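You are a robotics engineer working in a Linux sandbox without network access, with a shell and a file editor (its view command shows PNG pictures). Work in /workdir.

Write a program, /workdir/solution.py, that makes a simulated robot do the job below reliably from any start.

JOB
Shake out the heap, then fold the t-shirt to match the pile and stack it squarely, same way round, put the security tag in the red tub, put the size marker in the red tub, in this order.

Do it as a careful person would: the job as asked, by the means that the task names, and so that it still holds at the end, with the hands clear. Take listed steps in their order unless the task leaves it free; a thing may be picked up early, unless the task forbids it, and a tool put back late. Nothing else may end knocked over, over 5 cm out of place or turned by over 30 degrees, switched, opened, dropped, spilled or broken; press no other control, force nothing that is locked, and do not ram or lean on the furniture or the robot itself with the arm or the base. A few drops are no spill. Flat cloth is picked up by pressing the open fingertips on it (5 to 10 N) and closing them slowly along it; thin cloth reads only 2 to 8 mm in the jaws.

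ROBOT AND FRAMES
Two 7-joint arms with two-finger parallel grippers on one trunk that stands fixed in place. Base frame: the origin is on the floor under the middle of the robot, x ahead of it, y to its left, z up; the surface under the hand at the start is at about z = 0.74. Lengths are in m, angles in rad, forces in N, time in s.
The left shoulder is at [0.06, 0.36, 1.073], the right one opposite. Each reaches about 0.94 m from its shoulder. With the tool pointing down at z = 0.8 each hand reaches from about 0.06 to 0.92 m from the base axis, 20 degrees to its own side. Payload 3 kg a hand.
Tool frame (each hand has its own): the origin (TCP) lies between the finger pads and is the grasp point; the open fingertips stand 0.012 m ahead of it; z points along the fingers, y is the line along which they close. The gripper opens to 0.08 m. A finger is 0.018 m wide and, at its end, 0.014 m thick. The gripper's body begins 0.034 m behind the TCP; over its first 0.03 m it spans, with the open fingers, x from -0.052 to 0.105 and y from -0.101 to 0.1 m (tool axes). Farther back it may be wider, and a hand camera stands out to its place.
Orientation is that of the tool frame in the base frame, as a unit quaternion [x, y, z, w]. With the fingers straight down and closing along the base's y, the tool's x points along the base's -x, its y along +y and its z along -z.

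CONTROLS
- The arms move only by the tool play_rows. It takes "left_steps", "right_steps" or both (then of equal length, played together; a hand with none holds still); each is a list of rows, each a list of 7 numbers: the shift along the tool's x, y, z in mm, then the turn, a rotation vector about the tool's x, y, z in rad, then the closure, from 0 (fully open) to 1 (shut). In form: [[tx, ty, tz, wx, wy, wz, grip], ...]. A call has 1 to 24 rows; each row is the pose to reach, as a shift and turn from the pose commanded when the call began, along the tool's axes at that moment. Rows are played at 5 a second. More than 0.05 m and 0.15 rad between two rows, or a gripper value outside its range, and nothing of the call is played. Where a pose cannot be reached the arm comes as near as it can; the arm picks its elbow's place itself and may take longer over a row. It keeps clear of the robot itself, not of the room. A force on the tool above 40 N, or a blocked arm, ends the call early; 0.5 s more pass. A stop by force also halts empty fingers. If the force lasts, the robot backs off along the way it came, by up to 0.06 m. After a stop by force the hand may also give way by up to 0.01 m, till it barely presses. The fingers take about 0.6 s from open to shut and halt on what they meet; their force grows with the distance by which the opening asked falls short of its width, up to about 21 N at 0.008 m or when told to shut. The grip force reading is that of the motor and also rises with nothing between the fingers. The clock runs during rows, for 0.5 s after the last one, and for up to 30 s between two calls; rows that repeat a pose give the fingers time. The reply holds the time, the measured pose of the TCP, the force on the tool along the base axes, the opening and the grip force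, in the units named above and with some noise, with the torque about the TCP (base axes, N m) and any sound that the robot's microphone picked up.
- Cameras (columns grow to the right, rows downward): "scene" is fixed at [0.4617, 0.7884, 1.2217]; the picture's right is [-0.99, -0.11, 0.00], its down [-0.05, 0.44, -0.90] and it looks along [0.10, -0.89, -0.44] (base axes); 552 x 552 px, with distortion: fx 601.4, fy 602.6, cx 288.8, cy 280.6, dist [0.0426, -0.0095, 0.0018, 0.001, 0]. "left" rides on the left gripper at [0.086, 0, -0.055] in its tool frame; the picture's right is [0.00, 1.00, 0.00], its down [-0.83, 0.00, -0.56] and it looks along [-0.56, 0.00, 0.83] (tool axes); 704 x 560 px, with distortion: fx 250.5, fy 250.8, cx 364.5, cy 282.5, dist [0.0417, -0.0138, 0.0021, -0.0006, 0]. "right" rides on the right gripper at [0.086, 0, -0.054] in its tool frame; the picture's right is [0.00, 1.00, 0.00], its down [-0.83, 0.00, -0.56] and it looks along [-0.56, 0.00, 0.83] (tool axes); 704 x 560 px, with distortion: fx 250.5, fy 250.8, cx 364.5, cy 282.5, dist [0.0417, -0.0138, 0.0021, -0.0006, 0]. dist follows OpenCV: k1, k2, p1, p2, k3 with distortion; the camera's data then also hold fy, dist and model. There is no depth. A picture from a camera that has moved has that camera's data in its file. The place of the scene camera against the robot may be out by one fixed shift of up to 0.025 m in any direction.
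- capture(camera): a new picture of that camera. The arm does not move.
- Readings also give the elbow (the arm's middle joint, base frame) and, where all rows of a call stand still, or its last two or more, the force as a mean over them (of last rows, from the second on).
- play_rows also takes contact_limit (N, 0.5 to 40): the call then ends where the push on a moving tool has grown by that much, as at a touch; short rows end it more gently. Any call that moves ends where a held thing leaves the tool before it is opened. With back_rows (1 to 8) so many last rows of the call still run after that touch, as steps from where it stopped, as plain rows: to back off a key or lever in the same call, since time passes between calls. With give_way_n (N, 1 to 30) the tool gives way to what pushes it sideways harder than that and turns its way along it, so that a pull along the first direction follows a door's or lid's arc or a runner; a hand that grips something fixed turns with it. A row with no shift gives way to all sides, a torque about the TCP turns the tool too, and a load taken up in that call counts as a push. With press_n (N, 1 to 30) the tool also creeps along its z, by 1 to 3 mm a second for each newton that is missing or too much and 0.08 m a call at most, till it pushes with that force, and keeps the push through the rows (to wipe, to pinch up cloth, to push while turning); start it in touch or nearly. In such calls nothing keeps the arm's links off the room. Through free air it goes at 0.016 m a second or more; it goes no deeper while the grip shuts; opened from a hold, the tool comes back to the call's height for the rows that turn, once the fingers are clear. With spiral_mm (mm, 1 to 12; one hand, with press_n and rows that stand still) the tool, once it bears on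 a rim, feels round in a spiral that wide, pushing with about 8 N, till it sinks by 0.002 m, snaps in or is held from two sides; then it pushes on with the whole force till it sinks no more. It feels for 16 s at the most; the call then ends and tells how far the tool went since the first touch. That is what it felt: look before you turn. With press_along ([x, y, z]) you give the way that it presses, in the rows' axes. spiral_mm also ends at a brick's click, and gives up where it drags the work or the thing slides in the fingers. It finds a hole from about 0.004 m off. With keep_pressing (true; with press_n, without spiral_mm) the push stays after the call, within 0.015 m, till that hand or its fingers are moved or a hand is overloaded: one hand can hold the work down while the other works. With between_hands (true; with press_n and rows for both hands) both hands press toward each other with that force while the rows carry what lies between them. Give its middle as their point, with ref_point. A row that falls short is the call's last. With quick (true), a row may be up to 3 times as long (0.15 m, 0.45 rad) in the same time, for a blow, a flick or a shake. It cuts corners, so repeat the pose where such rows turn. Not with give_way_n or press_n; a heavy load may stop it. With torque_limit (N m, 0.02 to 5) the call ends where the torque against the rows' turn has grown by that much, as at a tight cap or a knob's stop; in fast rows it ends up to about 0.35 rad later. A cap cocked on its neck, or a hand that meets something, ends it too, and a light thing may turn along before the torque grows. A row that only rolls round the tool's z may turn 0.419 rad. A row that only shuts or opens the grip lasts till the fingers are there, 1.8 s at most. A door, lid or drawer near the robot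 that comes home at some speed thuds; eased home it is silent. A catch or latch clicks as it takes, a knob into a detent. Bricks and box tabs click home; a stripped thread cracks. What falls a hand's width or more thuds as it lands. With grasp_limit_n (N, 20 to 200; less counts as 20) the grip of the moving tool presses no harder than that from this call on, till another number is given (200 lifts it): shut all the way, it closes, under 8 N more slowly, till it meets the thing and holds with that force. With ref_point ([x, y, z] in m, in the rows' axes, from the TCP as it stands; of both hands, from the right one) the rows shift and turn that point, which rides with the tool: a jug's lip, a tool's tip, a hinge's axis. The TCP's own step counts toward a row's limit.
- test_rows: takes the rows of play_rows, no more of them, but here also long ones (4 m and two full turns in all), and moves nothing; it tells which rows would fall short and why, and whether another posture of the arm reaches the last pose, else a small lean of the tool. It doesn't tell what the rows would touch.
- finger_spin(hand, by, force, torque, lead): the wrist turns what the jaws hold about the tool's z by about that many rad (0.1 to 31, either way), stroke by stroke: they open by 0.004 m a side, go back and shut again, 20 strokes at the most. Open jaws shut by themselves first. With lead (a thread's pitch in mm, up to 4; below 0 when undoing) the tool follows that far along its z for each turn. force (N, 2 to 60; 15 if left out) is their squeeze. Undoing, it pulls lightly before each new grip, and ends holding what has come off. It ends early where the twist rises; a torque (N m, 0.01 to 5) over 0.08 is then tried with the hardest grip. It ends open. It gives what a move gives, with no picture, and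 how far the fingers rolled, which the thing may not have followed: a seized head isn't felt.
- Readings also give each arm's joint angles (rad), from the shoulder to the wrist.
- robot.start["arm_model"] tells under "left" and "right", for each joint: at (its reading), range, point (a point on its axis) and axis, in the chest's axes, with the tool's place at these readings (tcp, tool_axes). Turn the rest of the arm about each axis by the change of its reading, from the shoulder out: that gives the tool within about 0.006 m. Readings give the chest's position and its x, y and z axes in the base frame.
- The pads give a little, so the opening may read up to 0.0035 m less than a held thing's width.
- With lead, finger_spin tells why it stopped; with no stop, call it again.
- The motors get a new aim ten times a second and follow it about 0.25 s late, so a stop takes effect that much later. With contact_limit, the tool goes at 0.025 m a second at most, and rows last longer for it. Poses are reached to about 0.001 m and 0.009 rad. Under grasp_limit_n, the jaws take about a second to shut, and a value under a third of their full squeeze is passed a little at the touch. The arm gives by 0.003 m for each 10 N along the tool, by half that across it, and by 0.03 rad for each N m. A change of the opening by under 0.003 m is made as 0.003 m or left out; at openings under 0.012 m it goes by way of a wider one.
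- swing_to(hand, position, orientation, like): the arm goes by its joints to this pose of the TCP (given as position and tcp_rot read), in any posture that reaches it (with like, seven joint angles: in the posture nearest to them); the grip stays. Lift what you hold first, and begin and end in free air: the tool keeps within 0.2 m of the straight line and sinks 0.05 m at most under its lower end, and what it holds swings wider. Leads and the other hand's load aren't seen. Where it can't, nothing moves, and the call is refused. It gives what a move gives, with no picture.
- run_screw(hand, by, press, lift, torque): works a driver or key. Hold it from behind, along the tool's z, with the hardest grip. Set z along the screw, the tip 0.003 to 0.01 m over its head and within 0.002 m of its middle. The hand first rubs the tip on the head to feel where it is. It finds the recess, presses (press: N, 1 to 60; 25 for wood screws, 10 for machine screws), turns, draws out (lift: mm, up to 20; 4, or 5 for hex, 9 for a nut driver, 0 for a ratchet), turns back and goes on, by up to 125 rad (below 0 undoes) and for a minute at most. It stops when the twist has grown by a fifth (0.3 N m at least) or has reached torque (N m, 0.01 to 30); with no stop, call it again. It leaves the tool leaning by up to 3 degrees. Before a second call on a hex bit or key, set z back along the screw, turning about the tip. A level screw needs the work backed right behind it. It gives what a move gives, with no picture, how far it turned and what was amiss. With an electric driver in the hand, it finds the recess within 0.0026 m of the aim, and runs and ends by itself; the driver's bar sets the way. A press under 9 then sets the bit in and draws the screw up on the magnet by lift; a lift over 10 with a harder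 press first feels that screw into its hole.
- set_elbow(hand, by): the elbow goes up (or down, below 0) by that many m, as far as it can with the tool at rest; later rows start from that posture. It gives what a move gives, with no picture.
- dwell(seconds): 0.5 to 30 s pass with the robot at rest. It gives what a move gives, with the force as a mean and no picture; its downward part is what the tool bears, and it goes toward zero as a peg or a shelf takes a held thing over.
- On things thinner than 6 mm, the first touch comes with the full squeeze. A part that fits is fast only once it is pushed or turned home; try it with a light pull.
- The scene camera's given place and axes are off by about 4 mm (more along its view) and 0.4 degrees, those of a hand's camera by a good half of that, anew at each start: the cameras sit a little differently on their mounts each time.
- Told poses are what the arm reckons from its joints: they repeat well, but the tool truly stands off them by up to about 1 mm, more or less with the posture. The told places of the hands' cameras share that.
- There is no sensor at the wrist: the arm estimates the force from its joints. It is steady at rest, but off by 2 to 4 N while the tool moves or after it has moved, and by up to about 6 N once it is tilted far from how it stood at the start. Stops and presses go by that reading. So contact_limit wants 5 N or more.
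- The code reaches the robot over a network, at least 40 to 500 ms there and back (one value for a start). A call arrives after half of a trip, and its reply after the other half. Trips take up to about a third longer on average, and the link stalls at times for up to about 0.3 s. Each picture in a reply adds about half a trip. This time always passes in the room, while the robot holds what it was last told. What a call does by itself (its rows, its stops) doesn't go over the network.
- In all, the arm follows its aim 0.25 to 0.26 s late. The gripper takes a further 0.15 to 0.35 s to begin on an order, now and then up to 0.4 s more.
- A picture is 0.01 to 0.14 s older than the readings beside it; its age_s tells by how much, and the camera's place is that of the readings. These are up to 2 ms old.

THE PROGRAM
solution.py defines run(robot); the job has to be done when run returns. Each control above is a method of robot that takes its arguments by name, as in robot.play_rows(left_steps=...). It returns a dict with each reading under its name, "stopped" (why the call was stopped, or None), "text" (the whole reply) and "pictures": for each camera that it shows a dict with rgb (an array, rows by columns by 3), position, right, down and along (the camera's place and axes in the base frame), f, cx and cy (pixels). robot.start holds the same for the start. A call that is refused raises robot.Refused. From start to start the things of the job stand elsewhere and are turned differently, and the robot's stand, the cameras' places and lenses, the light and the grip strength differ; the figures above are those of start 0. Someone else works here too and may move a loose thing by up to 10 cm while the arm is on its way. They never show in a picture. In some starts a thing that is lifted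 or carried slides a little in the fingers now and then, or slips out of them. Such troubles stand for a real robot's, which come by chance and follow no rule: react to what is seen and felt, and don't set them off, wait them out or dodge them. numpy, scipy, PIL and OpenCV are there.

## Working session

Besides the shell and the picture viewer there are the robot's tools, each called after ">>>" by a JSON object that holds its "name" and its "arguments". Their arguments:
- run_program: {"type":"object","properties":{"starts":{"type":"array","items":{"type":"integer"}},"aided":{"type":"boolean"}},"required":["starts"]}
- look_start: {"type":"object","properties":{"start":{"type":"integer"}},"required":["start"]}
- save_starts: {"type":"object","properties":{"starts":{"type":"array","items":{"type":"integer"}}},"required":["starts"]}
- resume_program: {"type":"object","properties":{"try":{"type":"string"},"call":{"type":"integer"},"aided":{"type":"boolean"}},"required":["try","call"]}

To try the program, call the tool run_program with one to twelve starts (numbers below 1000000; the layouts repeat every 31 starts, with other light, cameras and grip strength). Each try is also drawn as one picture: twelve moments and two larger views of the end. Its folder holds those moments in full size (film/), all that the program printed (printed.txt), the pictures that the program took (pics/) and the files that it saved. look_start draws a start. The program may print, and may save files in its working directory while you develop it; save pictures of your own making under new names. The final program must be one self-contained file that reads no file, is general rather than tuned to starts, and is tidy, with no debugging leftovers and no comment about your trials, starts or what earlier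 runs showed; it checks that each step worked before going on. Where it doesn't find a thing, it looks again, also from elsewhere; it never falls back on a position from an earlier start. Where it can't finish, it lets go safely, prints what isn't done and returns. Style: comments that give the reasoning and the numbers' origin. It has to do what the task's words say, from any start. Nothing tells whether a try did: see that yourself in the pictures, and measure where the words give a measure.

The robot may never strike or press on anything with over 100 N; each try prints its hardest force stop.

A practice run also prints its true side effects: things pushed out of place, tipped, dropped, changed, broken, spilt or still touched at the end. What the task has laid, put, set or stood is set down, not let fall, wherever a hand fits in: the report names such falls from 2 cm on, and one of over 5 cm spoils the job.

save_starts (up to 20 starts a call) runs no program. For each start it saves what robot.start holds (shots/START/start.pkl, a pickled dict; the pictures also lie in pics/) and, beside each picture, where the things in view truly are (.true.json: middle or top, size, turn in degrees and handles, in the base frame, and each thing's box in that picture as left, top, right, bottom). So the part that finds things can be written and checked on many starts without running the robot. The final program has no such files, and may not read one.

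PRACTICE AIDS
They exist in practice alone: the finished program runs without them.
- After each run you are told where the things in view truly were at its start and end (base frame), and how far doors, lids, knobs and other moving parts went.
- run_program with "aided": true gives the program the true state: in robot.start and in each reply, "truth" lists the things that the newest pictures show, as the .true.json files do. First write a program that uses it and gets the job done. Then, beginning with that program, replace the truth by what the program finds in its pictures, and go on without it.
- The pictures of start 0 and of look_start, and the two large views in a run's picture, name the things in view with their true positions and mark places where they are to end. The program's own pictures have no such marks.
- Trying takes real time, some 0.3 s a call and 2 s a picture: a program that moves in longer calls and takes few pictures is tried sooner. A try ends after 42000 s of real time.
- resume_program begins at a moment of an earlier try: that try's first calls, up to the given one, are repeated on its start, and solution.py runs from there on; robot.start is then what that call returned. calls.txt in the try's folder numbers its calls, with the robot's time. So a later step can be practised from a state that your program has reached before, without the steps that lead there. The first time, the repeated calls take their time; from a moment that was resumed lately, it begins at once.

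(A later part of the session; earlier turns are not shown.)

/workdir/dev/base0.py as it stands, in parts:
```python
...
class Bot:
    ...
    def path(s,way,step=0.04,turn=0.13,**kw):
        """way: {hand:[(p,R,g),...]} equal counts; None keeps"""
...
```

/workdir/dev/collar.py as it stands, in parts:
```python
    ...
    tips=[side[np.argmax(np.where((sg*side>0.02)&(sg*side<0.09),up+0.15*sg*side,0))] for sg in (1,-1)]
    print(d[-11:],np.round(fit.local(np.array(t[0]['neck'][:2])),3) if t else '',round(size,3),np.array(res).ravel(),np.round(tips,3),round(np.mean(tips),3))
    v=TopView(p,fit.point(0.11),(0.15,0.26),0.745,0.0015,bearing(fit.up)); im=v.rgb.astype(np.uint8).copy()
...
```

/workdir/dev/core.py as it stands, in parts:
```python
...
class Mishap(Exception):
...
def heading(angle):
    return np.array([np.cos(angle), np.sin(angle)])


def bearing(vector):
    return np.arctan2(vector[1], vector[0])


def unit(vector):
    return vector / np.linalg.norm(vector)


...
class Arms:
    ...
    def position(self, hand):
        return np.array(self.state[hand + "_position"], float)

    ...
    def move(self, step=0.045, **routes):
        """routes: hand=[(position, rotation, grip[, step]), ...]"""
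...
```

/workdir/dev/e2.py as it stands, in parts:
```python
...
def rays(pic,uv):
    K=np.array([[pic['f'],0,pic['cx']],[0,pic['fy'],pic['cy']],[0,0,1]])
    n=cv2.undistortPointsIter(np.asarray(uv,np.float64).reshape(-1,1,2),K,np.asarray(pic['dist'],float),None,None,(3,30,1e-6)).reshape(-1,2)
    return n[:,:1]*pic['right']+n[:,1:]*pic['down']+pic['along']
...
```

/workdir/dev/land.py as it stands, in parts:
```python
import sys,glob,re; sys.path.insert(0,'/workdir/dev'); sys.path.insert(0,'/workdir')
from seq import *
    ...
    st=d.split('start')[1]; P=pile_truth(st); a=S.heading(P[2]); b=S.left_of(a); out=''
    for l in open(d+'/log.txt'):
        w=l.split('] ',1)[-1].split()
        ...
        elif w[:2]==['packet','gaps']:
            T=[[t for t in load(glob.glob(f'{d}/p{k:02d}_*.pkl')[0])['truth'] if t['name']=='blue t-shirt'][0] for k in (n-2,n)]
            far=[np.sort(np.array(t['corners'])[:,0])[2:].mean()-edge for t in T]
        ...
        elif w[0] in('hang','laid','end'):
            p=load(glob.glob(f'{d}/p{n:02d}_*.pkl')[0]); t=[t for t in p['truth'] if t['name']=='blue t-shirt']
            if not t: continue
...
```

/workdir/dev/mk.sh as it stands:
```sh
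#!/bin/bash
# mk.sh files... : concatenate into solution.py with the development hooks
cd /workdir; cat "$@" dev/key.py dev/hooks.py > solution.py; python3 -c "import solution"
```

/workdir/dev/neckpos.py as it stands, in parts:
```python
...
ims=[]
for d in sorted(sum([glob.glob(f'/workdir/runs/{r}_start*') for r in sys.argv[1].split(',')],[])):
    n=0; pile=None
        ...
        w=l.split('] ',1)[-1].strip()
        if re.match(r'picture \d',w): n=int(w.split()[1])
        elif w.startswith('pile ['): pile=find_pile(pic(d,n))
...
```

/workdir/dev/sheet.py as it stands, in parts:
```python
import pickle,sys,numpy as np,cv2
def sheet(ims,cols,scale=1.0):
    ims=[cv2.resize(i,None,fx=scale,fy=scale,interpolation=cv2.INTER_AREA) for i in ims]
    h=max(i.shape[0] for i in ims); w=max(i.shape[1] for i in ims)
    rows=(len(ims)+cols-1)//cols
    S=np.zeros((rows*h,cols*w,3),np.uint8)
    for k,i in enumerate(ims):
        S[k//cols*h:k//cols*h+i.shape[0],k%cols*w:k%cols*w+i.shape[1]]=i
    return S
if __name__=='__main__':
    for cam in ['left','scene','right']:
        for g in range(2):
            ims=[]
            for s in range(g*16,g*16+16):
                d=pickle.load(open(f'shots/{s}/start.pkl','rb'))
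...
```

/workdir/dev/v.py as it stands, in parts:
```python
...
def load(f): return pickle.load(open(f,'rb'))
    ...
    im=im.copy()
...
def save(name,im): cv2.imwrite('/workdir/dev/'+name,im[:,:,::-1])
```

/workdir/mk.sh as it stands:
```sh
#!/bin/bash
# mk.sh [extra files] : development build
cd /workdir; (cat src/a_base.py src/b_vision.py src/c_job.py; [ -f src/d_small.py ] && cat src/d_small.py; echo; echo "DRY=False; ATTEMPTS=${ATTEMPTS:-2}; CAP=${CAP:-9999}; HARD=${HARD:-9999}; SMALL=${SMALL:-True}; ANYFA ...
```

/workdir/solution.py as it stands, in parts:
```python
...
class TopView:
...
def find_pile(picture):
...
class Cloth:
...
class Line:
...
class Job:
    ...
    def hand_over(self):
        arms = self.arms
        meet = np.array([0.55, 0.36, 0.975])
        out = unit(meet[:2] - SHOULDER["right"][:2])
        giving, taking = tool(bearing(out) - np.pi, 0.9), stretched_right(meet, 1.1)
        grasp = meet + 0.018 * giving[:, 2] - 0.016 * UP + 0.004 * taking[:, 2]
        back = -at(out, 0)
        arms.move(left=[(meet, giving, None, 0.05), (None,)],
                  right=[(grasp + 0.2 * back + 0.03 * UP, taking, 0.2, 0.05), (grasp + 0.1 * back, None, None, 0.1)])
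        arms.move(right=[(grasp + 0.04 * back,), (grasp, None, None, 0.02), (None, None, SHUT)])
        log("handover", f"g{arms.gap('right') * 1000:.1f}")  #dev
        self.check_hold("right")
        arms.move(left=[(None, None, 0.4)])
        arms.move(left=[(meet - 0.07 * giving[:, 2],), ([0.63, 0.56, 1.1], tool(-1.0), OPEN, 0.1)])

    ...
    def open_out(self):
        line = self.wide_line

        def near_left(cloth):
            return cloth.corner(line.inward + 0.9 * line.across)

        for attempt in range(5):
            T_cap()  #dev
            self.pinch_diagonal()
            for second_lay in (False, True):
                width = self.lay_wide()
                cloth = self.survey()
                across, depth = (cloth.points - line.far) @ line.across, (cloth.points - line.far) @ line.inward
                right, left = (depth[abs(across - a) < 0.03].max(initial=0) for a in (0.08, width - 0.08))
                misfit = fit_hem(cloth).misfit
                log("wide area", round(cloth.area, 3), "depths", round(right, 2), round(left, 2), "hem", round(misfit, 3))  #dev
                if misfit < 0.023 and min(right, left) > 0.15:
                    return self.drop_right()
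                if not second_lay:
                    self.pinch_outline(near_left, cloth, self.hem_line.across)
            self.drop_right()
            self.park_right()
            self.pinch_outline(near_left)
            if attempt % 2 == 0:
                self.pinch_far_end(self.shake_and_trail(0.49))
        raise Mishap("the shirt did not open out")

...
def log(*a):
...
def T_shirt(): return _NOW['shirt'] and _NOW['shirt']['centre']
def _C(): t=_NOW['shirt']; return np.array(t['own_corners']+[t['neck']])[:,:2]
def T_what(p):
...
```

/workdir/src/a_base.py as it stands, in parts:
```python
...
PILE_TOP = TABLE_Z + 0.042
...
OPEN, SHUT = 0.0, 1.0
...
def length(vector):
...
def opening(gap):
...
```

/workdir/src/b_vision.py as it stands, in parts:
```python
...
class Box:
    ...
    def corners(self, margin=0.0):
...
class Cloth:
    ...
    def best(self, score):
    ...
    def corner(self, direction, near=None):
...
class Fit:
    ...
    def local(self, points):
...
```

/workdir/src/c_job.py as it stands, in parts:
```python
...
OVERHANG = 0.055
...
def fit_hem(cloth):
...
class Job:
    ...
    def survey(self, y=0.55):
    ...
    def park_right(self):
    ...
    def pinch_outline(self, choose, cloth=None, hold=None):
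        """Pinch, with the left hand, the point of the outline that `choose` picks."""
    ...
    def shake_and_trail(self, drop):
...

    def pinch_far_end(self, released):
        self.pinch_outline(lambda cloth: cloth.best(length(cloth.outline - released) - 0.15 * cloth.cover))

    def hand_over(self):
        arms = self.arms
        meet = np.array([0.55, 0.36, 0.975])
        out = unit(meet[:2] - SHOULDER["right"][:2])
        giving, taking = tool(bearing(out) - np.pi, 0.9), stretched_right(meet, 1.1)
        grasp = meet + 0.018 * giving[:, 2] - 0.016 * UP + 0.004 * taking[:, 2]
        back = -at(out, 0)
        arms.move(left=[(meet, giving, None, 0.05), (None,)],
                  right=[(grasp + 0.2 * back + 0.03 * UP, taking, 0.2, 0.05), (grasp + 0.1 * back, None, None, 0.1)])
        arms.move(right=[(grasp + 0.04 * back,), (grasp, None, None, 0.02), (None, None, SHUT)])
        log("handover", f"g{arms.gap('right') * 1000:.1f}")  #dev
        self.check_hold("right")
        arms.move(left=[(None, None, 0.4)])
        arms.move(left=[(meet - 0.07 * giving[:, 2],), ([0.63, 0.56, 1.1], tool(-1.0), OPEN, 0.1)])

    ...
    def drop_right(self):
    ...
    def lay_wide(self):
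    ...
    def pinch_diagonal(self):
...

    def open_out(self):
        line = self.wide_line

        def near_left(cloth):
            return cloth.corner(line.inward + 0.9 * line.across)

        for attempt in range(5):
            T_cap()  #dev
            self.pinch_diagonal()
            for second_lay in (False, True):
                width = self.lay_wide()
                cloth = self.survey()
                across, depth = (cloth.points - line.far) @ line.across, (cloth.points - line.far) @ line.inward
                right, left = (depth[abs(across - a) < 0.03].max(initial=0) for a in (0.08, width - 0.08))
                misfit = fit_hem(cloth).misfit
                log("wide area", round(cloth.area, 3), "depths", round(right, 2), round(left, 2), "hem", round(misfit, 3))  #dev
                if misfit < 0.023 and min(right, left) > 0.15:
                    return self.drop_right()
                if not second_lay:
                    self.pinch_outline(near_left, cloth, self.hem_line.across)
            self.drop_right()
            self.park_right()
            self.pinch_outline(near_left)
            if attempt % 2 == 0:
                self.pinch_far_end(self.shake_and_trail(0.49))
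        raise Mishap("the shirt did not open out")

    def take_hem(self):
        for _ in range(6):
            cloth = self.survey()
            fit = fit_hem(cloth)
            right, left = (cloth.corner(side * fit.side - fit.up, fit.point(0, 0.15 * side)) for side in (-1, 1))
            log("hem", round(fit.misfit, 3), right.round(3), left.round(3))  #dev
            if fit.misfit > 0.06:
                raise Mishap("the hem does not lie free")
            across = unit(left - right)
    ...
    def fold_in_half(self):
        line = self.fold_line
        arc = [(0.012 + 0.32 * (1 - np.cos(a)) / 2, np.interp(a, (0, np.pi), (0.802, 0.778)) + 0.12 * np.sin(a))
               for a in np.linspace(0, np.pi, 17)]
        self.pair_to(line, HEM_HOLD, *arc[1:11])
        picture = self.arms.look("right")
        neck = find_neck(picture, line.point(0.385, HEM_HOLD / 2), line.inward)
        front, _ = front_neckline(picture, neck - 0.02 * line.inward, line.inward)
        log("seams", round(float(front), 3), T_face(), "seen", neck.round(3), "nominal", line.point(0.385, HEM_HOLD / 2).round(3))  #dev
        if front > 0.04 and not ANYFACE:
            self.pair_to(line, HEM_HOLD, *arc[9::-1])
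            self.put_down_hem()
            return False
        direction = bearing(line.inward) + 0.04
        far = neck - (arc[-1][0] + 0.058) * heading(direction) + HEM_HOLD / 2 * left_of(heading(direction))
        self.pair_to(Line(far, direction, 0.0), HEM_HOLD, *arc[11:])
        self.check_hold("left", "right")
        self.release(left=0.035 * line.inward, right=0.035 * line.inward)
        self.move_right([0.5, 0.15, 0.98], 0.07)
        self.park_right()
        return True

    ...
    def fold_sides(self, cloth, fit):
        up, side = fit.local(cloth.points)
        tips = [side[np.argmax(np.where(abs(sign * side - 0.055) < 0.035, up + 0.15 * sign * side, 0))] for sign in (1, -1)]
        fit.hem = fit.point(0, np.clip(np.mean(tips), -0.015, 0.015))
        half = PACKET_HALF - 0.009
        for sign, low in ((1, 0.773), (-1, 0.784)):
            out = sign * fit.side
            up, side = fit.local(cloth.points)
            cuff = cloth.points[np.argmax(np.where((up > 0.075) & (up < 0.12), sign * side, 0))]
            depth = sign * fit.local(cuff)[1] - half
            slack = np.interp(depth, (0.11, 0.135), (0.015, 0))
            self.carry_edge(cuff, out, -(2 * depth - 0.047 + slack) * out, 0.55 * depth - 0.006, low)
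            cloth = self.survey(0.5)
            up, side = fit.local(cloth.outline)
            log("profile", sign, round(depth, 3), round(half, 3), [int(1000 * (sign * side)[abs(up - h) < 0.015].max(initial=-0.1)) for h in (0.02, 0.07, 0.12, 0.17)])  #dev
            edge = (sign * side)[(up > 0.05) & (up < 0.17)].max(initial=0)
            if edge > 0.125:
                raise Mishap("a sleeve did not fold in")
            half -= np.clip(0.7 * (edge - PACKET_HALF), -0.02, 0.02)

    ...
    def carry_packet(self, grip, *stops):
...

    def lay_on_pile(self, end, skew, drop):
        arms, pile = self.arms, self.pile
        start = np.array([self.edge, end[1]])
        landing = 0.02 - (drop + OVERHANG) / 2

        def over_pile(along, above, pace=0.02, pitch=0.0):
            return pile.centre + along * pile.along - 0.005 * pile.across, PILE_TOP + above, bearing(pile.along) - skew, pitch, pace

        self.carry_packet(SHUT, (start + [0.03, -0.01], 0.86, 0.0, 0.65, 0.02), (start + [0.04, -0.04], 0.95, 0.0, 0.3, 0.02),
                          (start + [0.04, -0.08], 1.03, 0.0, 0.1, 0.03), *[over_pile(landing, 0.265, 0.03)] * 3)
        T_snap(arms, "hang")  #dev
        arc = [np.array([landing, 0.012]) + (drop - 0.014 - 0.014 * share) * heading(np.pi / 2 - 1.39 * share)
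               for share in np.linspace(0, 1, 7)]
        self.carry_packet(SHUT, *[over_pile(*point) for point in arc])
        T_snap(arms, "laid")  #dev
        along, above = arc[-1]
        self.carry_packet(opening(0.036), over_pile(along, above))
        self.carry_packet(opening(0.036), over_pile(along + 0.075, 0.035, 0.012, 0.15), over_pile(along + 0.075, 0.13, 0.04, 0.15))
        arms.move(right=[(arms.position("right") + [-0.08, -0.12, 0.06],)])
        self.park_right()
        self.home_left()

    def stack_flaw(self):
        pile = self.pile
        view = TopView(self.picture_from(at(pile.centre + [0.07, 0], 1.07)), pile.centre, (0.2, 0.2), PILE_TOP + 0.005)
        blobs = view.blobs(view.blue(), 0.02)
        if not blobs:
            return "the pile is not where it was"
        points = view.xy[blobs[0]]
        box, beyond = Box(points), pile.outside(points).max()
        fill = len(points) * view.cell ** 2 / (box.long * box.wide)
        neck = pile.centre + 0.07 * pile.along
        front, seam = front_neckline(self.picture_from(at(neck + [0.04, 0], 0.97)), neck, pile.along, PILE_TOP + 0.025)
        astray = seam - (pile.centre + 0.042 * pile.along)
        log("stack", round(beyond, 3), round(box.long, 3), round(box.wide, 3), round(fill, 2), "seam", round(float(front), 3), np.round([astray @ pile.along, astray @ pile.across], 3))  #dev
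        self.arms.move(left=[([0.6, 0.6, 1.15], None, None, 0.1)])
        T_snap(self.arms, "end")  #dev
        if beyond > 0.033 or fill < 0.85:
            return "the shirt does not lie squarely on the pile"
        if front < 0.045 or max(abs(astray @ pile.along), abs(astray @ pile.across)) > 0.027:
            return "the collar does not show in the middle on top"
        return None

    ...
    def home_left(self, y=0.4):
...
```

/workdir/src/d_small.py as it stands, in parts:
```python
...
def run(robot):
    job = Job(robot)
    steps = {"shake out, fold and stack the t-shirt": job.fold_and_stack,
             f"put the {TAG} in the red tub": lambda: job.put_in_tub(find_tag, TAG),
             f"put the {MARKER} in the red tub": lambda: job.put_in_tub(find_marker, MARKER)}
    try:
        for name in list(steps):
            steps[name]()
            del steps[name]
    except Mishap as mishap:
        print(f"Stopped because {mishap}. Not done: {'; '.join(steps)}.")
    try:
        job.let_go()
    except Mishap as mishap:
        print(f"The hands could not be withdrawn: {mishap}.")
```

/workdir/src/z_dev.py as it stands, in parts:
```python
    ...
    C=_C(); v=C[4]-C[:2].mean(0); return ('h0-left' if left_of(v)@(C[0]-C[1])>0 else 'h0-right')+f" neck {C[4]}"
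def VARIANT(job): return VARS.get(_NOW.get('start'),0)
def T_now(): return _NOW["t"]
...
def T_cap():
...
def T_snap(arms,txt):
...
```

```bash
cd /workdir; cat > dev/wides.py <<'E'
import sys,glob,re,pickle,numpy as np
sys.path.insert(0,'/workdir'); sys.path.insert(0,'/workdir/dev')
from solution import *
from v import save
COL=[(255,0,0),(255,128,0),(0,255,0),(0,255,255),(255,255,0)]
def pic(d,n): return pickle.load(open(glob.glob(f'{d}/p{n:02d}_*.pkl')[0],'rb'))
def lays(runs):
  for d in sorted(sum([glob.glob(f'/workdir/runs/{r}_start*') for r in runs.split(',')],[])):
    n=0; hist=[]; pile=None
    edge=0.47 if int(d.split('start')[1])%31==23 else 0.42
    L=Line([0.665,0.24],2.741,-max(edge-0.425,0)/0.72,drift=0.08)
    for l in open(d+'/log.txt'):
        w=l.split('] ',1)[-1].strip()
        if re.match(r'picture \d',w): n=int(w.split()[1])
        elif w.startswith('pile') and pile is None: pile=find_pile(pic(d,n))
        elif w.startswith('pinch l'): hist.append(w.split()[2])
        elif w.startswith('handover'): R=hist[-1]; k=0
        elif w.startswith('taut'): width=float(w.split()[2])-(0.03 if 'stop' in w else 0.005)
        elif w.startswith('wide area'):
            x=w.split(); yield dict(name=d[-12:].split('/')[-1].replace('_start',':')+f' p{n}',d=d,n=n,R=R,L=hist[-1],k=k,area=float(x[2]),right=float(x[4]),left=float(x[5]),hem=float(x[-1]),line=L,pile=pile,edge=edge,width=width); k+=1
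def sheet(sel,cols=6,mark=None):
    ims=[]
    for e in sel:
        p=pic(e['d'],e['n']); t=[t for t in p['truth'] or [] if t['name']=='blue t-shirt']
        v=TopView(p,np.array([0.63,0.5]),(0.24,0.3),0.745,0.0021); im=v.rgb.astype(np.uint8).copy()
        px=lambda q:tuple(int(k) for k in ((np.array(q[:2])-v.xy[0,0])/v.cell)[::-1])
        for k,q in enumerate(t[0]['own_corners']+[t[0]['neck']] if t else []): cv2.circle(im,px(q),3,COL[k],-1)
        if mark:
            for q in mark(Cloth(p,e['pile'],e['edge']),e): cv2.circle(im,px(q),7,(255,255,255),1)
        im=im[::-1,::-1].copy(); cv2.putText(im,f"{e['name']} {e['k']} R={e['R'][:4]} L={e['L'][:4]}",(3,14),0,0.42,(0,0,0),1); cv2.putText(im,f"{e['right']} {e['left']} {e['hem']}",(3,28),0,0.42,(0,0,0),1); ims.append(im)
    while len(ims)%cols: ims.append(ims[0]*0)
    save('o.png',np.vstack([np.hstack(ims[k:k+cols]) for k in range(0,len(ims),cols)]))
E
python3 - <<'E'
import sys; sys.path.insert(0,'/workdir/dev')
from wides import *
A=list(lays('034,036,039,040,041,042'))
ok=lambda e:e['hem']<0.023 and min(e['right'],e['left'])>0.15
print('accepted',sorted([(e['hem'],e['area'],min(e['right'],e['left']),e['name']) for e in A if ok(e)])[-10:], sum(map(ok,A)))
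F=[e for e in A if not ok(e) and e['k']==0]
for key in 'shn':
    print(key,sorted([(round(e['right']-e['left'],2),e['left']) for e in F if e['R'][0]==key]))
sheet([e for e in F if e['right']-e['left']>0.005 or e['R'][0]=='h'][:24])
E
```

```text
accepted [(0.001, 0.105, 0.27, '034:26 p6'), (0.001, 0.107, 0.27, '036:14 p8'), (0.001, 0.109, 0.27, '042:118 p31'), (0.001, 0.11, 0.26, '040:64 p7'), (0.003, 0.093, 0.23, '041:71 p7'), (0.004, 0.077, 0.22, '036:3 p8'), (0.005, 0.1, 0.27, '042:110 p13'), (0.006, 0.078, 0.25, '039:58 p15'), (0.006, 0.096, 0.23, '040:76 p7'), (0.02, 0.087, 0.23, '042:112 p7')] 76
s [(-0.11, 0.18), (-0.07, 0.18), (-0.05, 0.22), (-0.05, 0.24), (-0.05, 0.25), (-0.05, 0.26), (-0.05, 0.26), (-0.05, 0.27), (-0.04, 0.16), (-0.04, 0.21), (-0.04, 0.22), (-0.04, 0.23), (-0.04, 0.24), (-0.04, 0.24), (-0.04, 0.25), (-0.04, 0.26), (-0.04, 0.26), (-0.04, 0.28), (-0.03, 0.2), (-0.03, 0.24), (-0.03, 0.24), (-0.03, 0.24), (-0.03, 0.26), (-0.03, 0.26), (-0.02, 0.14), (-0.02, 0.2), (-0.02, 0.2), (-0.02, 0.22), (-0.02, 0.24), (-0.02, 0.25), (-0.01, 0.11), (-0.01, 0.12), (-0.01, 0.17), (-0.01, 0.2), (-0.01, 0.2), (-0.01, 0.23), (0.0, 0.16), (0.0, 0.18), (0.0, 0.2), (0.02, 0.2), (0.04, 0.04), (0.04, 0.13), (0.06, 0.05), (0.07, 0.06), (0.09, 0.14), (0.1, 0.07), (0.12, 0.02), (0.12, 0.1), (0.12, 0.11), (0.12, 0.11), (0.13, 0.03), (0.13, 0.09), (0.14, 0.04), (0.16, 0.04), (0.16, 0.04), (0.18, 0.01)]
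h [(0.04, 0.2), (0.07, 0.14), (0.08, 0.12), (0.09, 0.06), (0.14, 0.08), (0.17, 0.0), (0.17, 0.09)]
n [(-0.03, 0.16), (-0.02, 0.22), (0.0, 0.16), (0.02, 0.11), (0.02, 0.18), (0.03, 0.11), (0.03, 0.15)]
```

View /workdir/dev/o.png

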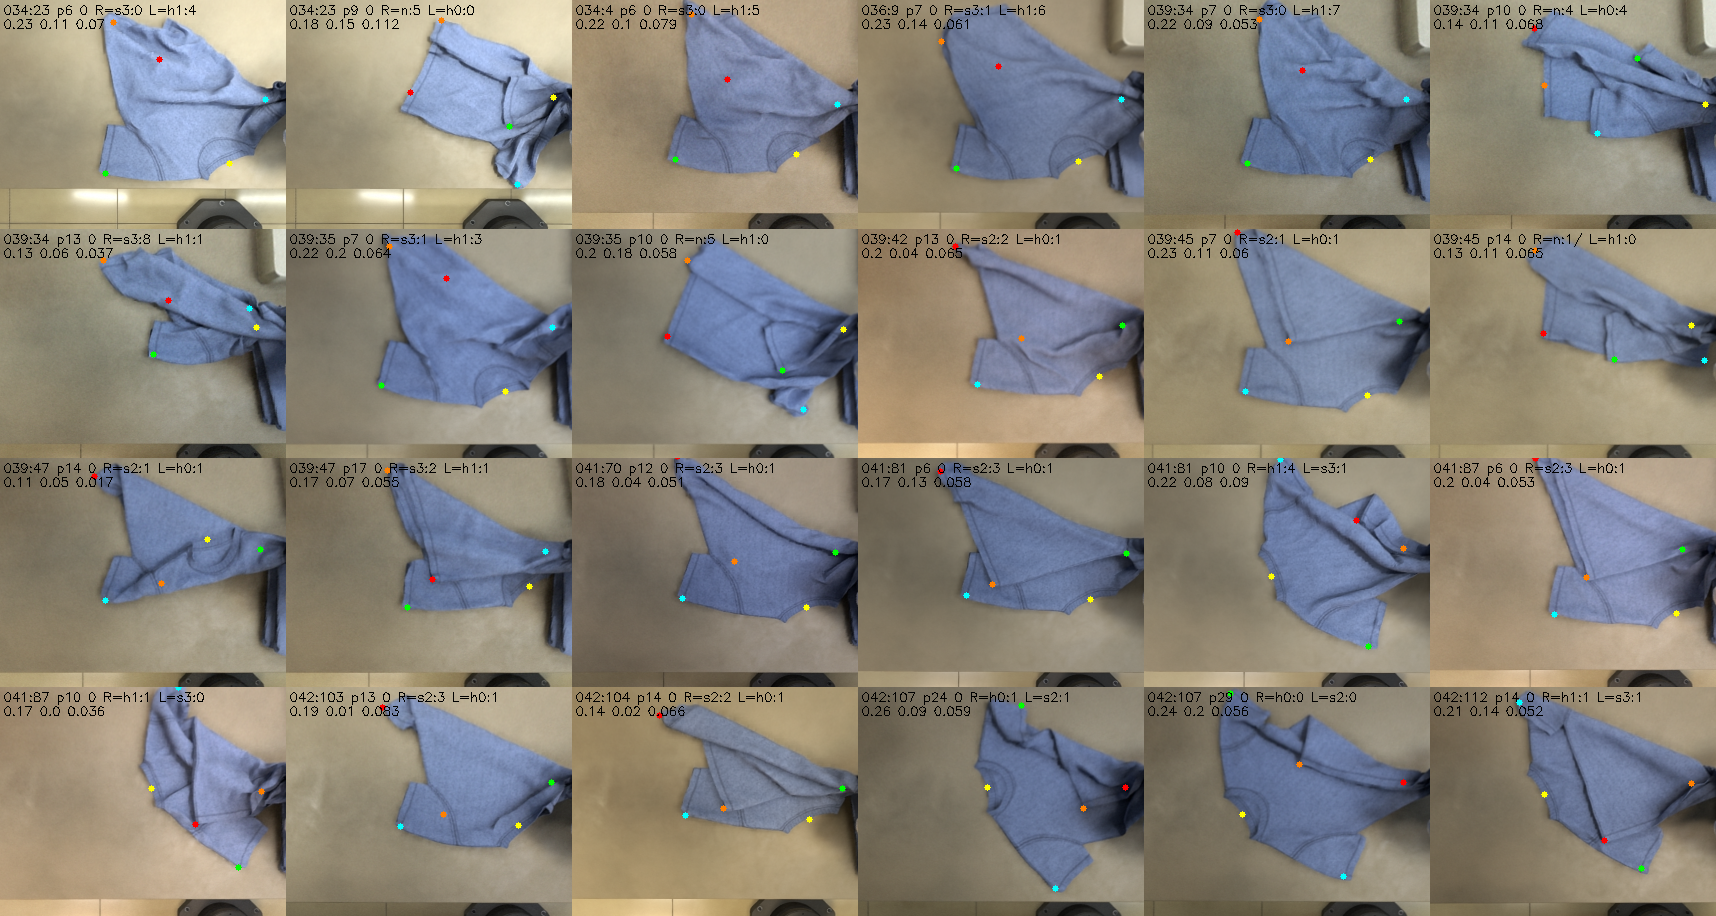

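```bash
cd /workdir && python3 - <<'E'
import sys; sys.path.insert(0,'/workdir/dev')
from wides import *
A=list(lays('034,036,039,040,041,042'))
ok=lambda e:e['hem']<0.012 and min(e['right'],e['left'])>0.15
def what(p,q):
    t=[t for t in p['truth'] if t['name']=='blue t-shirt'][0]; C=np.array(t['own_corners']+[t['neck']])[:,:2]; D=length(C-q); return f"{['h0','h1','s2','s3','n'][D.argmin()]}:{D.min()*100:.0f}"
for k in (0,1):
  for key in 'shn':
    out=[]
    for e in A:
        if ok(e) or e['k']!=k or e['R'][0]!=key: continue
        p=pic(e['d'],e['n']); c=Cloth(p,e['pile'],e['edge']); L=e['line']; D=c.corner(L.inward+0.25*L.across)
        out.append(f"{(D-L.far)@L.across:.2f}{what(p,D)}")
    print(k,key,' '.join(sorted(out)))
for st,ns in ((94,[25]),(118,[24,29]),(122,[32,37]),(107,[21,27]),(96,[10]),(104,[6,17]),(112,[12,17,26])):
    e=[e for e in A if e['name'].startswith(f'042:{st} ')][0]
    for n in ns:
        p=pic(e['d'],n); c=Cloth(p,e['pile'],e['edge']); rel=np.array([0.56,min(e['pile'].corners()[:,1].max()+0.06,0.3)])+0.56*unit(np.array([0.1,1]))
        q=c.best(length(c.outline-rel)-0.15*c.cover); print(st,n,round(length(q-rel),3),what(p,q),end=' | ')
sheet([e for e in A if not ok(e) and e['k']==1],mark=lambda c,e:[c.corner(e['line'].inward+0.9*e['line'].across)])
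E
```

```text
0 s 0.18n:4 0.20h1:1 0.20s2:1 0.24s2:1 0.24s3:1 0.24s3:1 0.25h1:1 0.26s2:0 0.26s2:1 0.26s2:1 0.26s3:1 0.27h0:0 0.27h1:1 0.27s2:1 0.27s2:1 0.27s3:0 0.27s3:1 0.27s3:1 0.28s2:1 0.28s2:1 0.28s2:1 0.28s3:1 0.28s3:1 0.28s3:1 0.29s2:0 0.29s2:0 0.29s2:1 0.29s2:1 0.29s3:1 0.29s3:1 0.29s3:1 0.30s2:0 0.30s2:1 0.30s3:0 0.30s3:1 0.30s3:1 0.30s3:1 0.30s3:1 0.31s2:0 0.31s2:0 0.31s2:1 0.31s2:1 0.31s2:2 0.31s3:1 0.31s3:1 0.32s2:1 0.32s2:1 0.32s3:1 0.32s3:1 0.32s3:1 0.33s2:1 0.34s2:0 0.34s2:0 0.34s2:1 0.35h1:4 0.37s2:0
0 h -0.01s2:0 0.04s3:1 0.07h1:2 0.18s2:2 0.22n:6 0.25n:6 0.27n:5
0 n 0.28h0:1 0.28h1:6 0.28s3:1 0.29h0:4 0.29h1:3 0.32h0:2 0.33h1:1
1 s 0.02s2:2 0.23s2:1 0.25s2:1 0.26h0:1 0.29h0:0 0.33h0:0 0.33s2:1 0.34s3:2
1 h 0.22s2:1 0.25s3:0 0.26s2:1 0.27s3:1 0.31n:6 0.36n:3 0.40s2:2
1 n 0.26h1:5 0.28h0:1 0.29h0:1 0.29h1:3 0.34h0:1
94 25 0.147 s3:12 | 118 24 0.251 s2:2 | 118 29 0.474 s2:2 | 122 32 0.324 h0:1 | 122 37 0.396 h0:2 | 107 21 0.444 h0:2 | 107 27 0.489 h0:1 | 96 10 0.488 s2:1 | 104 6 0.429 s3:1 | 104 17 0.491 s2:1 | 112 12 0.475 h1:1 | 112 17 0.418 h1:3 | 112 26 0.482 s3:1 | 
```

View /workdir/dev/o.png

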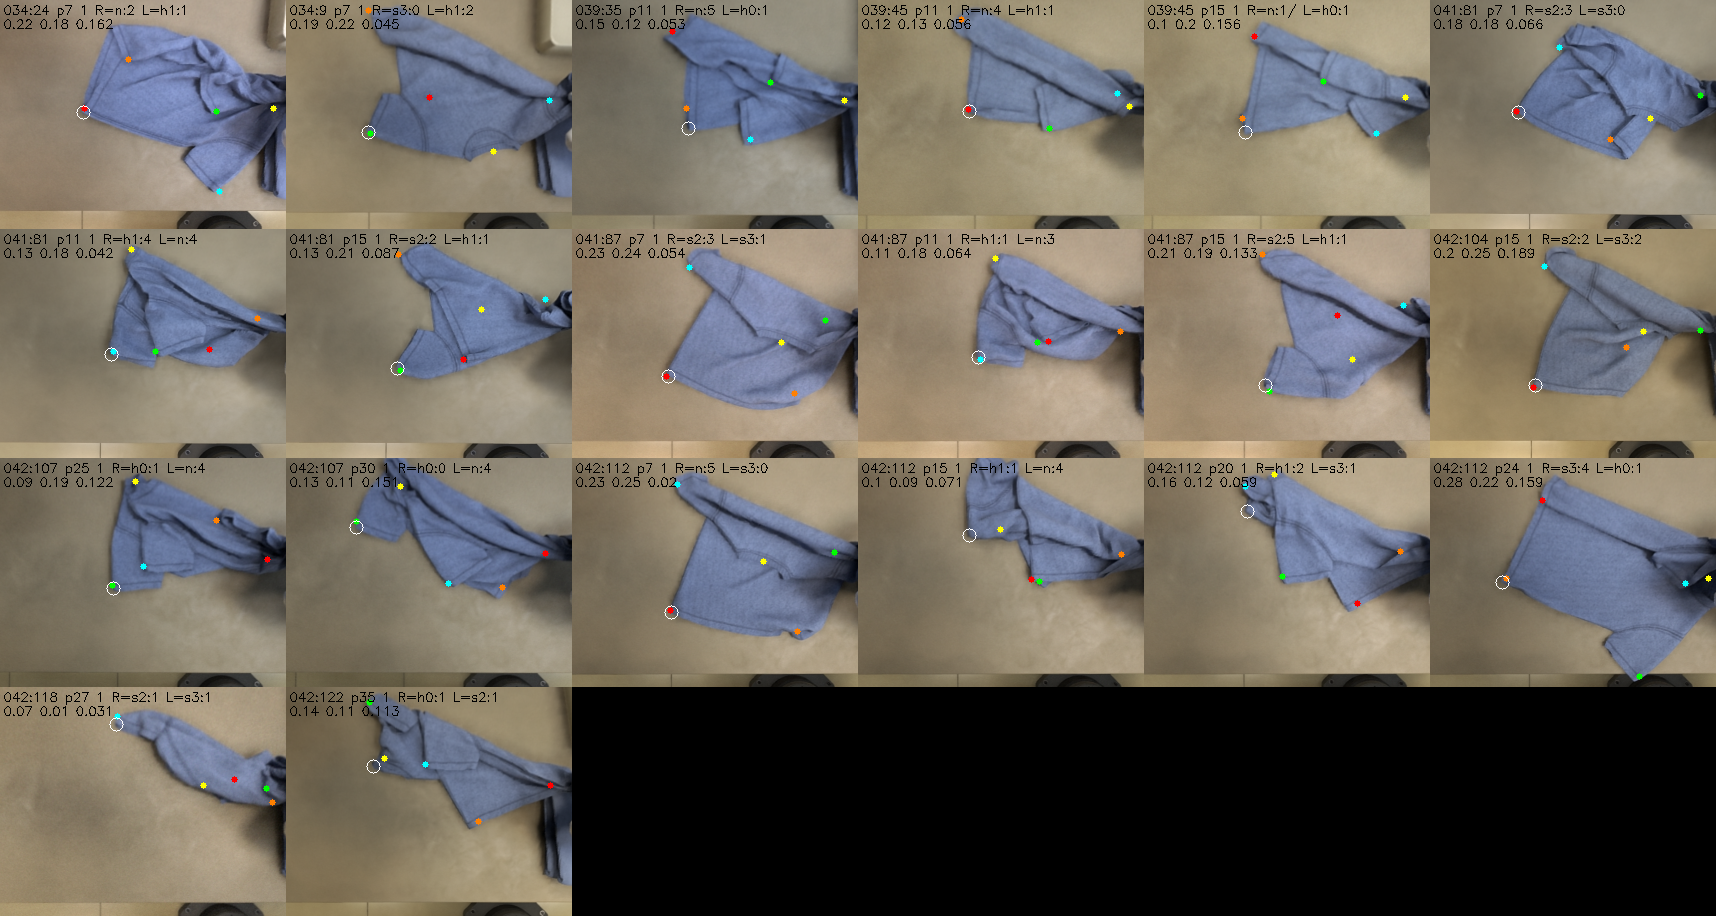

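```bash
cd /workdir && python3 - <<'E'
import sys; sys.path.insert(0,'/workdir/dev')
from wides import *
A=list(lays('034,036,039,040,041,042'))
ok=lambda e:e['hem']<0.012 and min(e['right'],e['left'])>0.15
def what(p,q):
    t=[t for t in p['truth'] if t['name']=='blue t-shirt'][0]; C=np.array(t['own_corners']+[t['neck']])[:,:2]; D=length(C-q); return f"{['h0','h1','s2','s3','n'][D.argmin()]}"
for key in 'sh':
    out=[]
    for e in A:
        if ok(e) or e['k']!=0 or e['R'][0]!=key: continue
        p=pic(e['d'],e['n']); c=Cloth(p,e['pile'],e['edge']); L=e['line']; D=c.corner(L.inward+0.05*L.across); N=c.corner(L.inward+0.9*L.across)
        cov=c.cover[length(c.outline-N).argmin()]
        out.append(f"{(D-L.far)@L.across:.2f}{what(p,D)}/{cov:.2f}{what(p,N)}")
    print(key,' '.join(sorted(out)))
E
```

```text
s 0.08h0/0.24s3 0.14h0/0.32s2 0.14n/0.31s2 0.19h1/0.28s3 0.20h1/0.17s3 0.20s2/0.28h1 0.24s2/0.28s2 0.24s3/0.30s3 0.24s3/0.31s3 0.25h1/0.29h1 0.26s2/0.29s2 0.26s2/0.30s2 0.26s2/0.30s2 0.26s3/0.30s3 0.26s3/0.31s3 0.26s3/0.31s3 0.27h0/0.31h0 0.27h1/0.29h1 0.27s2/0.29s2 0.27s2/0.30s2 0.27s3/0.30s3 0.27s3/0.30s3 0.27s3/0.33s3 0.28s2/0.29s2 0.28s2/0.29s2 0.28s2/0.31s2 0.28s3/0.29s3 0.28s3/0.29s3 0.28s3/0.29s3 0.29s2/0.30s2 0.29s2/0.30s2 0.29s2/0.31s2 0.29s2/0.31s2 0.29s3/0.31s3 0.29s3/0.32s3 0.30s2/0.30s2 0.30s2/0.31s2 0.30s3/0.31s3 0.30s3/0.31s3 0.30s3/0.32s3 0.31s2/0.29s2 0.31s2/0.29s2 0.31s2/0.30s2 0.31s2/0.30s2 0.31s2/0.31s2 0.31s2/0.31s2 0.31s2/0.32s2 0.31s3/0.30s3 0.31s3/0.30s3 0.31s3/0.31s3 0.31s3/0.31s3 0.32s3/0.31s3 0.33s2/0.30s2 0.33s2/0.30s2 0.33s2/0.31s2 0.34h1/0.32h1
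h -0.02s2/0.39n 0.03s2/0.37n 0.04s3/0.38n 0.07h1/0.30s2 0.13s2/0.37n 0.18s2/0.33s3 0.27n/0.38n
```

```bash
cd /workdir && python3 - <<'E'
s=open('dev/collar.py').read()
s=s.replace("print(d[-11:],np.round(fit.local(np.array(t[0]['neck'][:2])),3) if t else '',round(size,3),np.array(res).ravel(),np.round(tips,3),round(np.mean(tips),3))","N=np.array(fit.local(np.array(t[0]['neck'][:2]))); print(d[-11:],N.round(3),round(size,3),round(np.mean(tips),3),'h0,h1 behind',[round(N[0]-fit.local(np.array(q[:2]))[0],3) for q in t[0]['own_corners'][:2]],[l.split('gaps')[1].strip() for l in open(d+'/log.txt') if 'packet gaps' in l][-1:])")
open('dev/collar.py','w').write(s)
E
python3 dev/collar.py 041 | sed 's/np.float64//g'; python3 dev/collar.py 042| sed 's/np.float64//g'
```

```text
041_start67 [ 0.222 -0.012] 0.235 -0.008 h0,h1 behind [(0.015), (0.036)] ['0.0097 0.0074']
041_start68 [0.218 0.002] 0.232 0.003 h0,h1 behind [(0.019), (0.02)] ['0.01 0.0077']
041_start70 [ 0.212 -0.003] 0.227 0.003 h0,h1 behind [(0.013), (0.024)] ['0.0083 0.0083']
041_start71 [ 0.216 -0.001] 0.224 -0.003 h0,h1 behind [(0.017), (0.023)] ['0.0078 0.007']
041_start74 [ 0.211 -0.   ] 0.219 0.0 h0,h1 behind [(0.018), (0.024)] ['0.0102 0.0072']
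041_start80 [ 0.215 -0.002] 0.224 -0.0 h0,h1 behind [(0.018), (0.015)] ['0.008 0.0083']
041_start85 [0.212 0.002] 0.216 0.001 h0,h1 behind [(0.02), (0.003)] ['0.0029 0.0089']
041_start89 [0.206 0.003] 0.22 0.004 h0,h1 behind [(0.011), (0.045)] ['0.0086 0.0083']
041_start90 [ 0.22  -0.002] 0.234 -0.006 h0,h1 behind [(0.026), (0.021)] ['0.009 0.0079']
041_start92 [0.216 0.001] 0.228 0.001 h0,h1 behind [(0.019), (0.038)] ['0.009 0.0082']
42_start103 [ 0.22  -0.003] 0.234 0.002 h0,h1 behind [(0.031), (0.028)] ['0.0086 0.0086']
42_start104 [0.222 0.003] 0.229 0.0 h0,h1 behind [(0.024), (0.029)] ['0.0066 0.0088']
42_start106 [ 0.224 -0.003] 0.235 -0.005 h0,h1 behind [(0.023), (0.035)] ['0.0084 0.0078']
42_start107 [ 0.219 -0.001] 0.236 -0.002 h0,h1 behind [(0.022), (0.04)] ['0.0101 0.0082']
42_start110 [0.226 0.009] 0.234 0.006 h0,h1 behind [(0.036), (0.035)] ['0.0086 0.0086']
42_start112 [0.181 0.007] 0.193 0.023 h0,h1 behind [(0.045), (0.032)] []
42_start115 [0.226 0.006] 0.238 0.004 h0,h1 behind [(0.032), (0.042)] ['0.0079 0.0079']
42_start116 [ 0.227 -0.003] 0.238 -0.003 h0,h1 behind [(0.028), (0.046)] ['0.0084 0.0056']
42_start118 [0.224 0.007] 0.239 0.005 h0,h1 behind [(0.032), (0.041)] ['0.0085 0.0078']
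42_start122 [0.215 0.007] 0.226 0.005 h0,h1 behind [(0.03), (0.04)] ['0.0088 0.0083']
042_start94 [ 0.221 -0.008] 0.23 -0.007 h0,h1 behind [(0.021), (0.047)] ['0.0078 0.0048']
042_start96 [0.219 0.005] 0.23 0.003 h0,h1 behind [(0.03), (0.028)] ['0.008 0.0084']
```

View /workdir/dev/o.png

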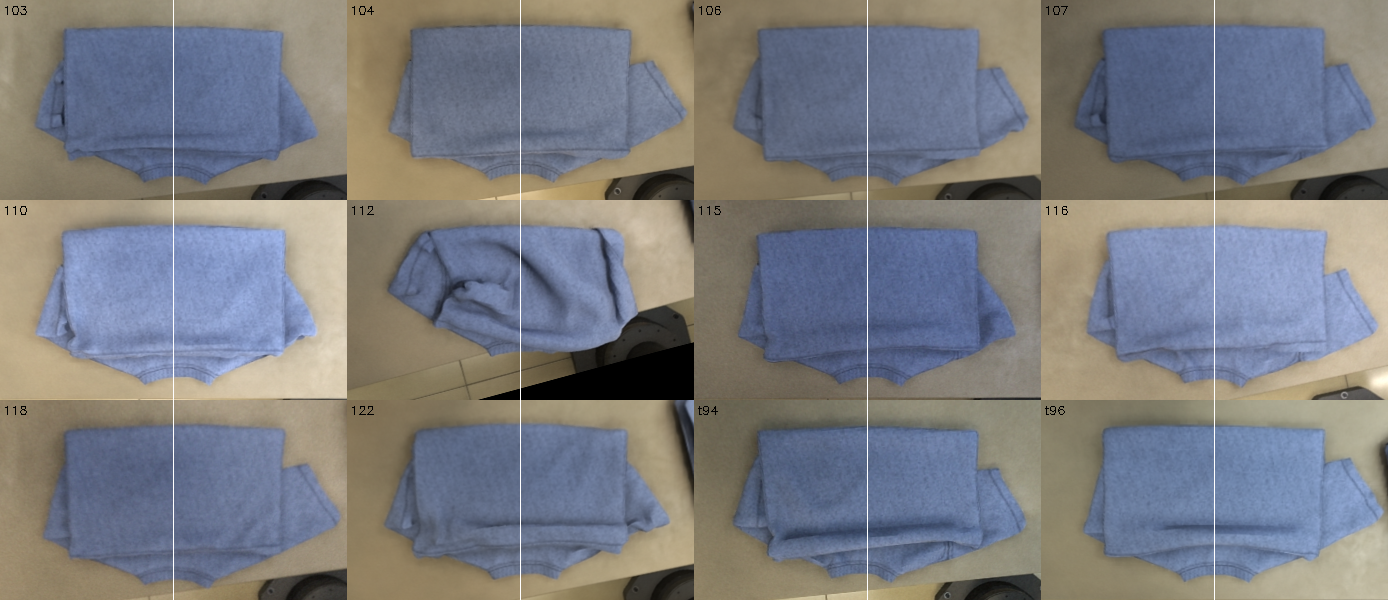

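```bash
cd /workdir && python3 - <<'E'
s=open('src/c_job.py').read()
def rep(a,b):
    global s
    assert s.count(a)==1,(s.count(a),a)
    s=s.replace(a,b)
rep("direction = bearing(line.inward) + 0.04","direction = bearing(line.inward) + 0.01")
rep("(arc[-1][0] + 0.058)","(arc[-1][0] + 0.056)")
rep("slack = np.interp(depth, (0.11, 0.135), (0.015, 0))","slack = np.interp(depth + half, (0.183, 0.197), (0.025, 0))")
a=s.index('    def lay_on_pile'); b=s.index('    def stack_flaw')
s=s[:a]+'''    def lay_on_pile(self, end, skew, drop):
        arms, pile = self.arms, self.pile
        start = np.array([self.edge, end[1]])
        landing = np.array([-(drop + OVERHANG + 0.015) / 2, 0.012])

        def over_pile(along, above, pace=0.02, pitch=0.0):
            return pile.centre + along * pile.along - 0.005 * pile.across, PILE_TOP + above, bearing(pile.along) - skew, pitch, pace

        self.carry_packet(SHUT, (start + [0.03, -0.01], 0.86, 0.0, 0.65, 0.02), (start + [0.04, -0.04], 0.95, 0.0, 0.3, 0.02),
                          (start + [0.04, -0.08], 1.03, 0.0, 0.1, 0.03), *[over_pile(-0.09, 0.265, 0.03)] * 2)
        first = 1.8 if VARIANT(self) & 1 else 1.57
        arc = [landing + (drop - 0.013) * heading(angle) for angle in np.linspace(first, 0.18, 9)]
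        self.carry_packet(SHUT, *[over_pile(arc[0][0], 0.225, 0.015)] * 3)
        T_snap(arms, "hang")  #dev
        self.carry_packet(SHUT, *[over_pile(*point, 0.016) for point in arc])
        T_snap(arms, "laid")  #dev
        along, above = arc[-1]
        if VARIANT(self) & 2:
            self.carry_packet(opening(0.046), over_pile(along + 0.004, above + 0.004))
            self.carry_packet(opening(0.046), over_pile(along + 0.02, 0.052, 0.012), over_pile(along + 0.085, 0.052, 0.012, 0.15), over_pile(along + 0.085, 0.13, 0.04, 0.15))
        else:
            self.carry_packet(opening(0.036), over_pile(along, above))
            self.carry_packet(opening(0.036), over_pile(along + 0.075, 0.035, 0.012, 0.15), over_pile(along + 0.075, 0.13, 0.04, 0.15))
        arms.move(right=[(arms.position("right") + [-0.08, -0.12, 0.06],)])
        self.park_right()
        self.home_left()

'''+s[b:]
a=s.index('    def pinch_far_end'); b=s.index('    def hand_over')
s=s[:a]+'''    def shake_and_take_far_end(self):
        for _ in range(3):
            released = self.shake_and_trail(0.49)
            end = self.pinch_outline(lambda cloth: cloth.best(length(cloth.outline - released) - 0.15 * cloth.cover))
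            if length(end - released) > 0.38:
                return

'''+s[b:]
a=s.index('    def open_out'); b=s.index('    def take_hem')
s=s[:a]+'''    def lay_wide_and_look(self):
        line = self.wide_line
        width = self.lay_wide()
        cloth = self.survey()
        across, depth = (cloth.points - line.far) @ line.across, (cloth.points - line.far) @ line.inward
        right, left = (depth[abs(across - a) < 0.03].max(initial=0) for a in (0.08, width - 0.08))
        misfit = fit_hem(cloth).misfit
        log("wide area", round(cloth.area, 3), "depths", round(right, 2), round(left, 2), "hem", round(misfit, 3))  #dev
        return cloth, misfit < 0.012 and min(right, left) > 0.15

    def open_out(self):
        line = self.wide_line

        def near_left(cloth):
            return cloth.corner(line.inward + 0.9 * line.across)

        def deepest(cloth):
            return cloth.best(cloth.outline @ line.inward - 0.5 * cloth.cover)

        for _ in range(5):
            T_cap()  #dev
            self.pinch_diagonal()
            cloth, spread = self.lay_wide_and_look()
            blunt = cloth.cover[length(cloth.outline - near_left(cloth)).argmin()] > 0.35
            if not spread and not blunt:
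                self.pinch_outline(near_left, cloth, self.hem_line.across)
                _, spread = self.lay_wide_and_look()
            self.drop_right()
            if spread:
                return
            self.park_right()
            if blunt:
                log("blunt")  #dev
                self.pinch_outline(deepest)
            else:
                self.pinch_outline(near_left)
                self.shake_and_take_far_end()
        raise Mishap("the shirt did not open out")

'''+s[b:]
rep("        self.pinch_far_end(self.shake_and_trail(0.49))\n","        self.shake_and_take_far_end()\n")
open('src/c_job.py','w').write(s)
s=open('src/z_dev.py').read()
rep("def VARIANT(job): return VARS.get(_NOW.get('start'),0)","def VARIANT(job): v=VARS.get(_NOW.get('start'),3); return v if isinstance(v,int) else 3")
open('src/z_dev.py','w').write(s)
s=open('src/d_small.py').read()
rep("            del steps[name]\n","            del steps[name]\n            if not SMALL: return  #dev\n")
open('src/d_small.py','w').write(s)
E
ATTEMPTS=1 ./mk.sh src/dry.py
```

```text
(no output)
```

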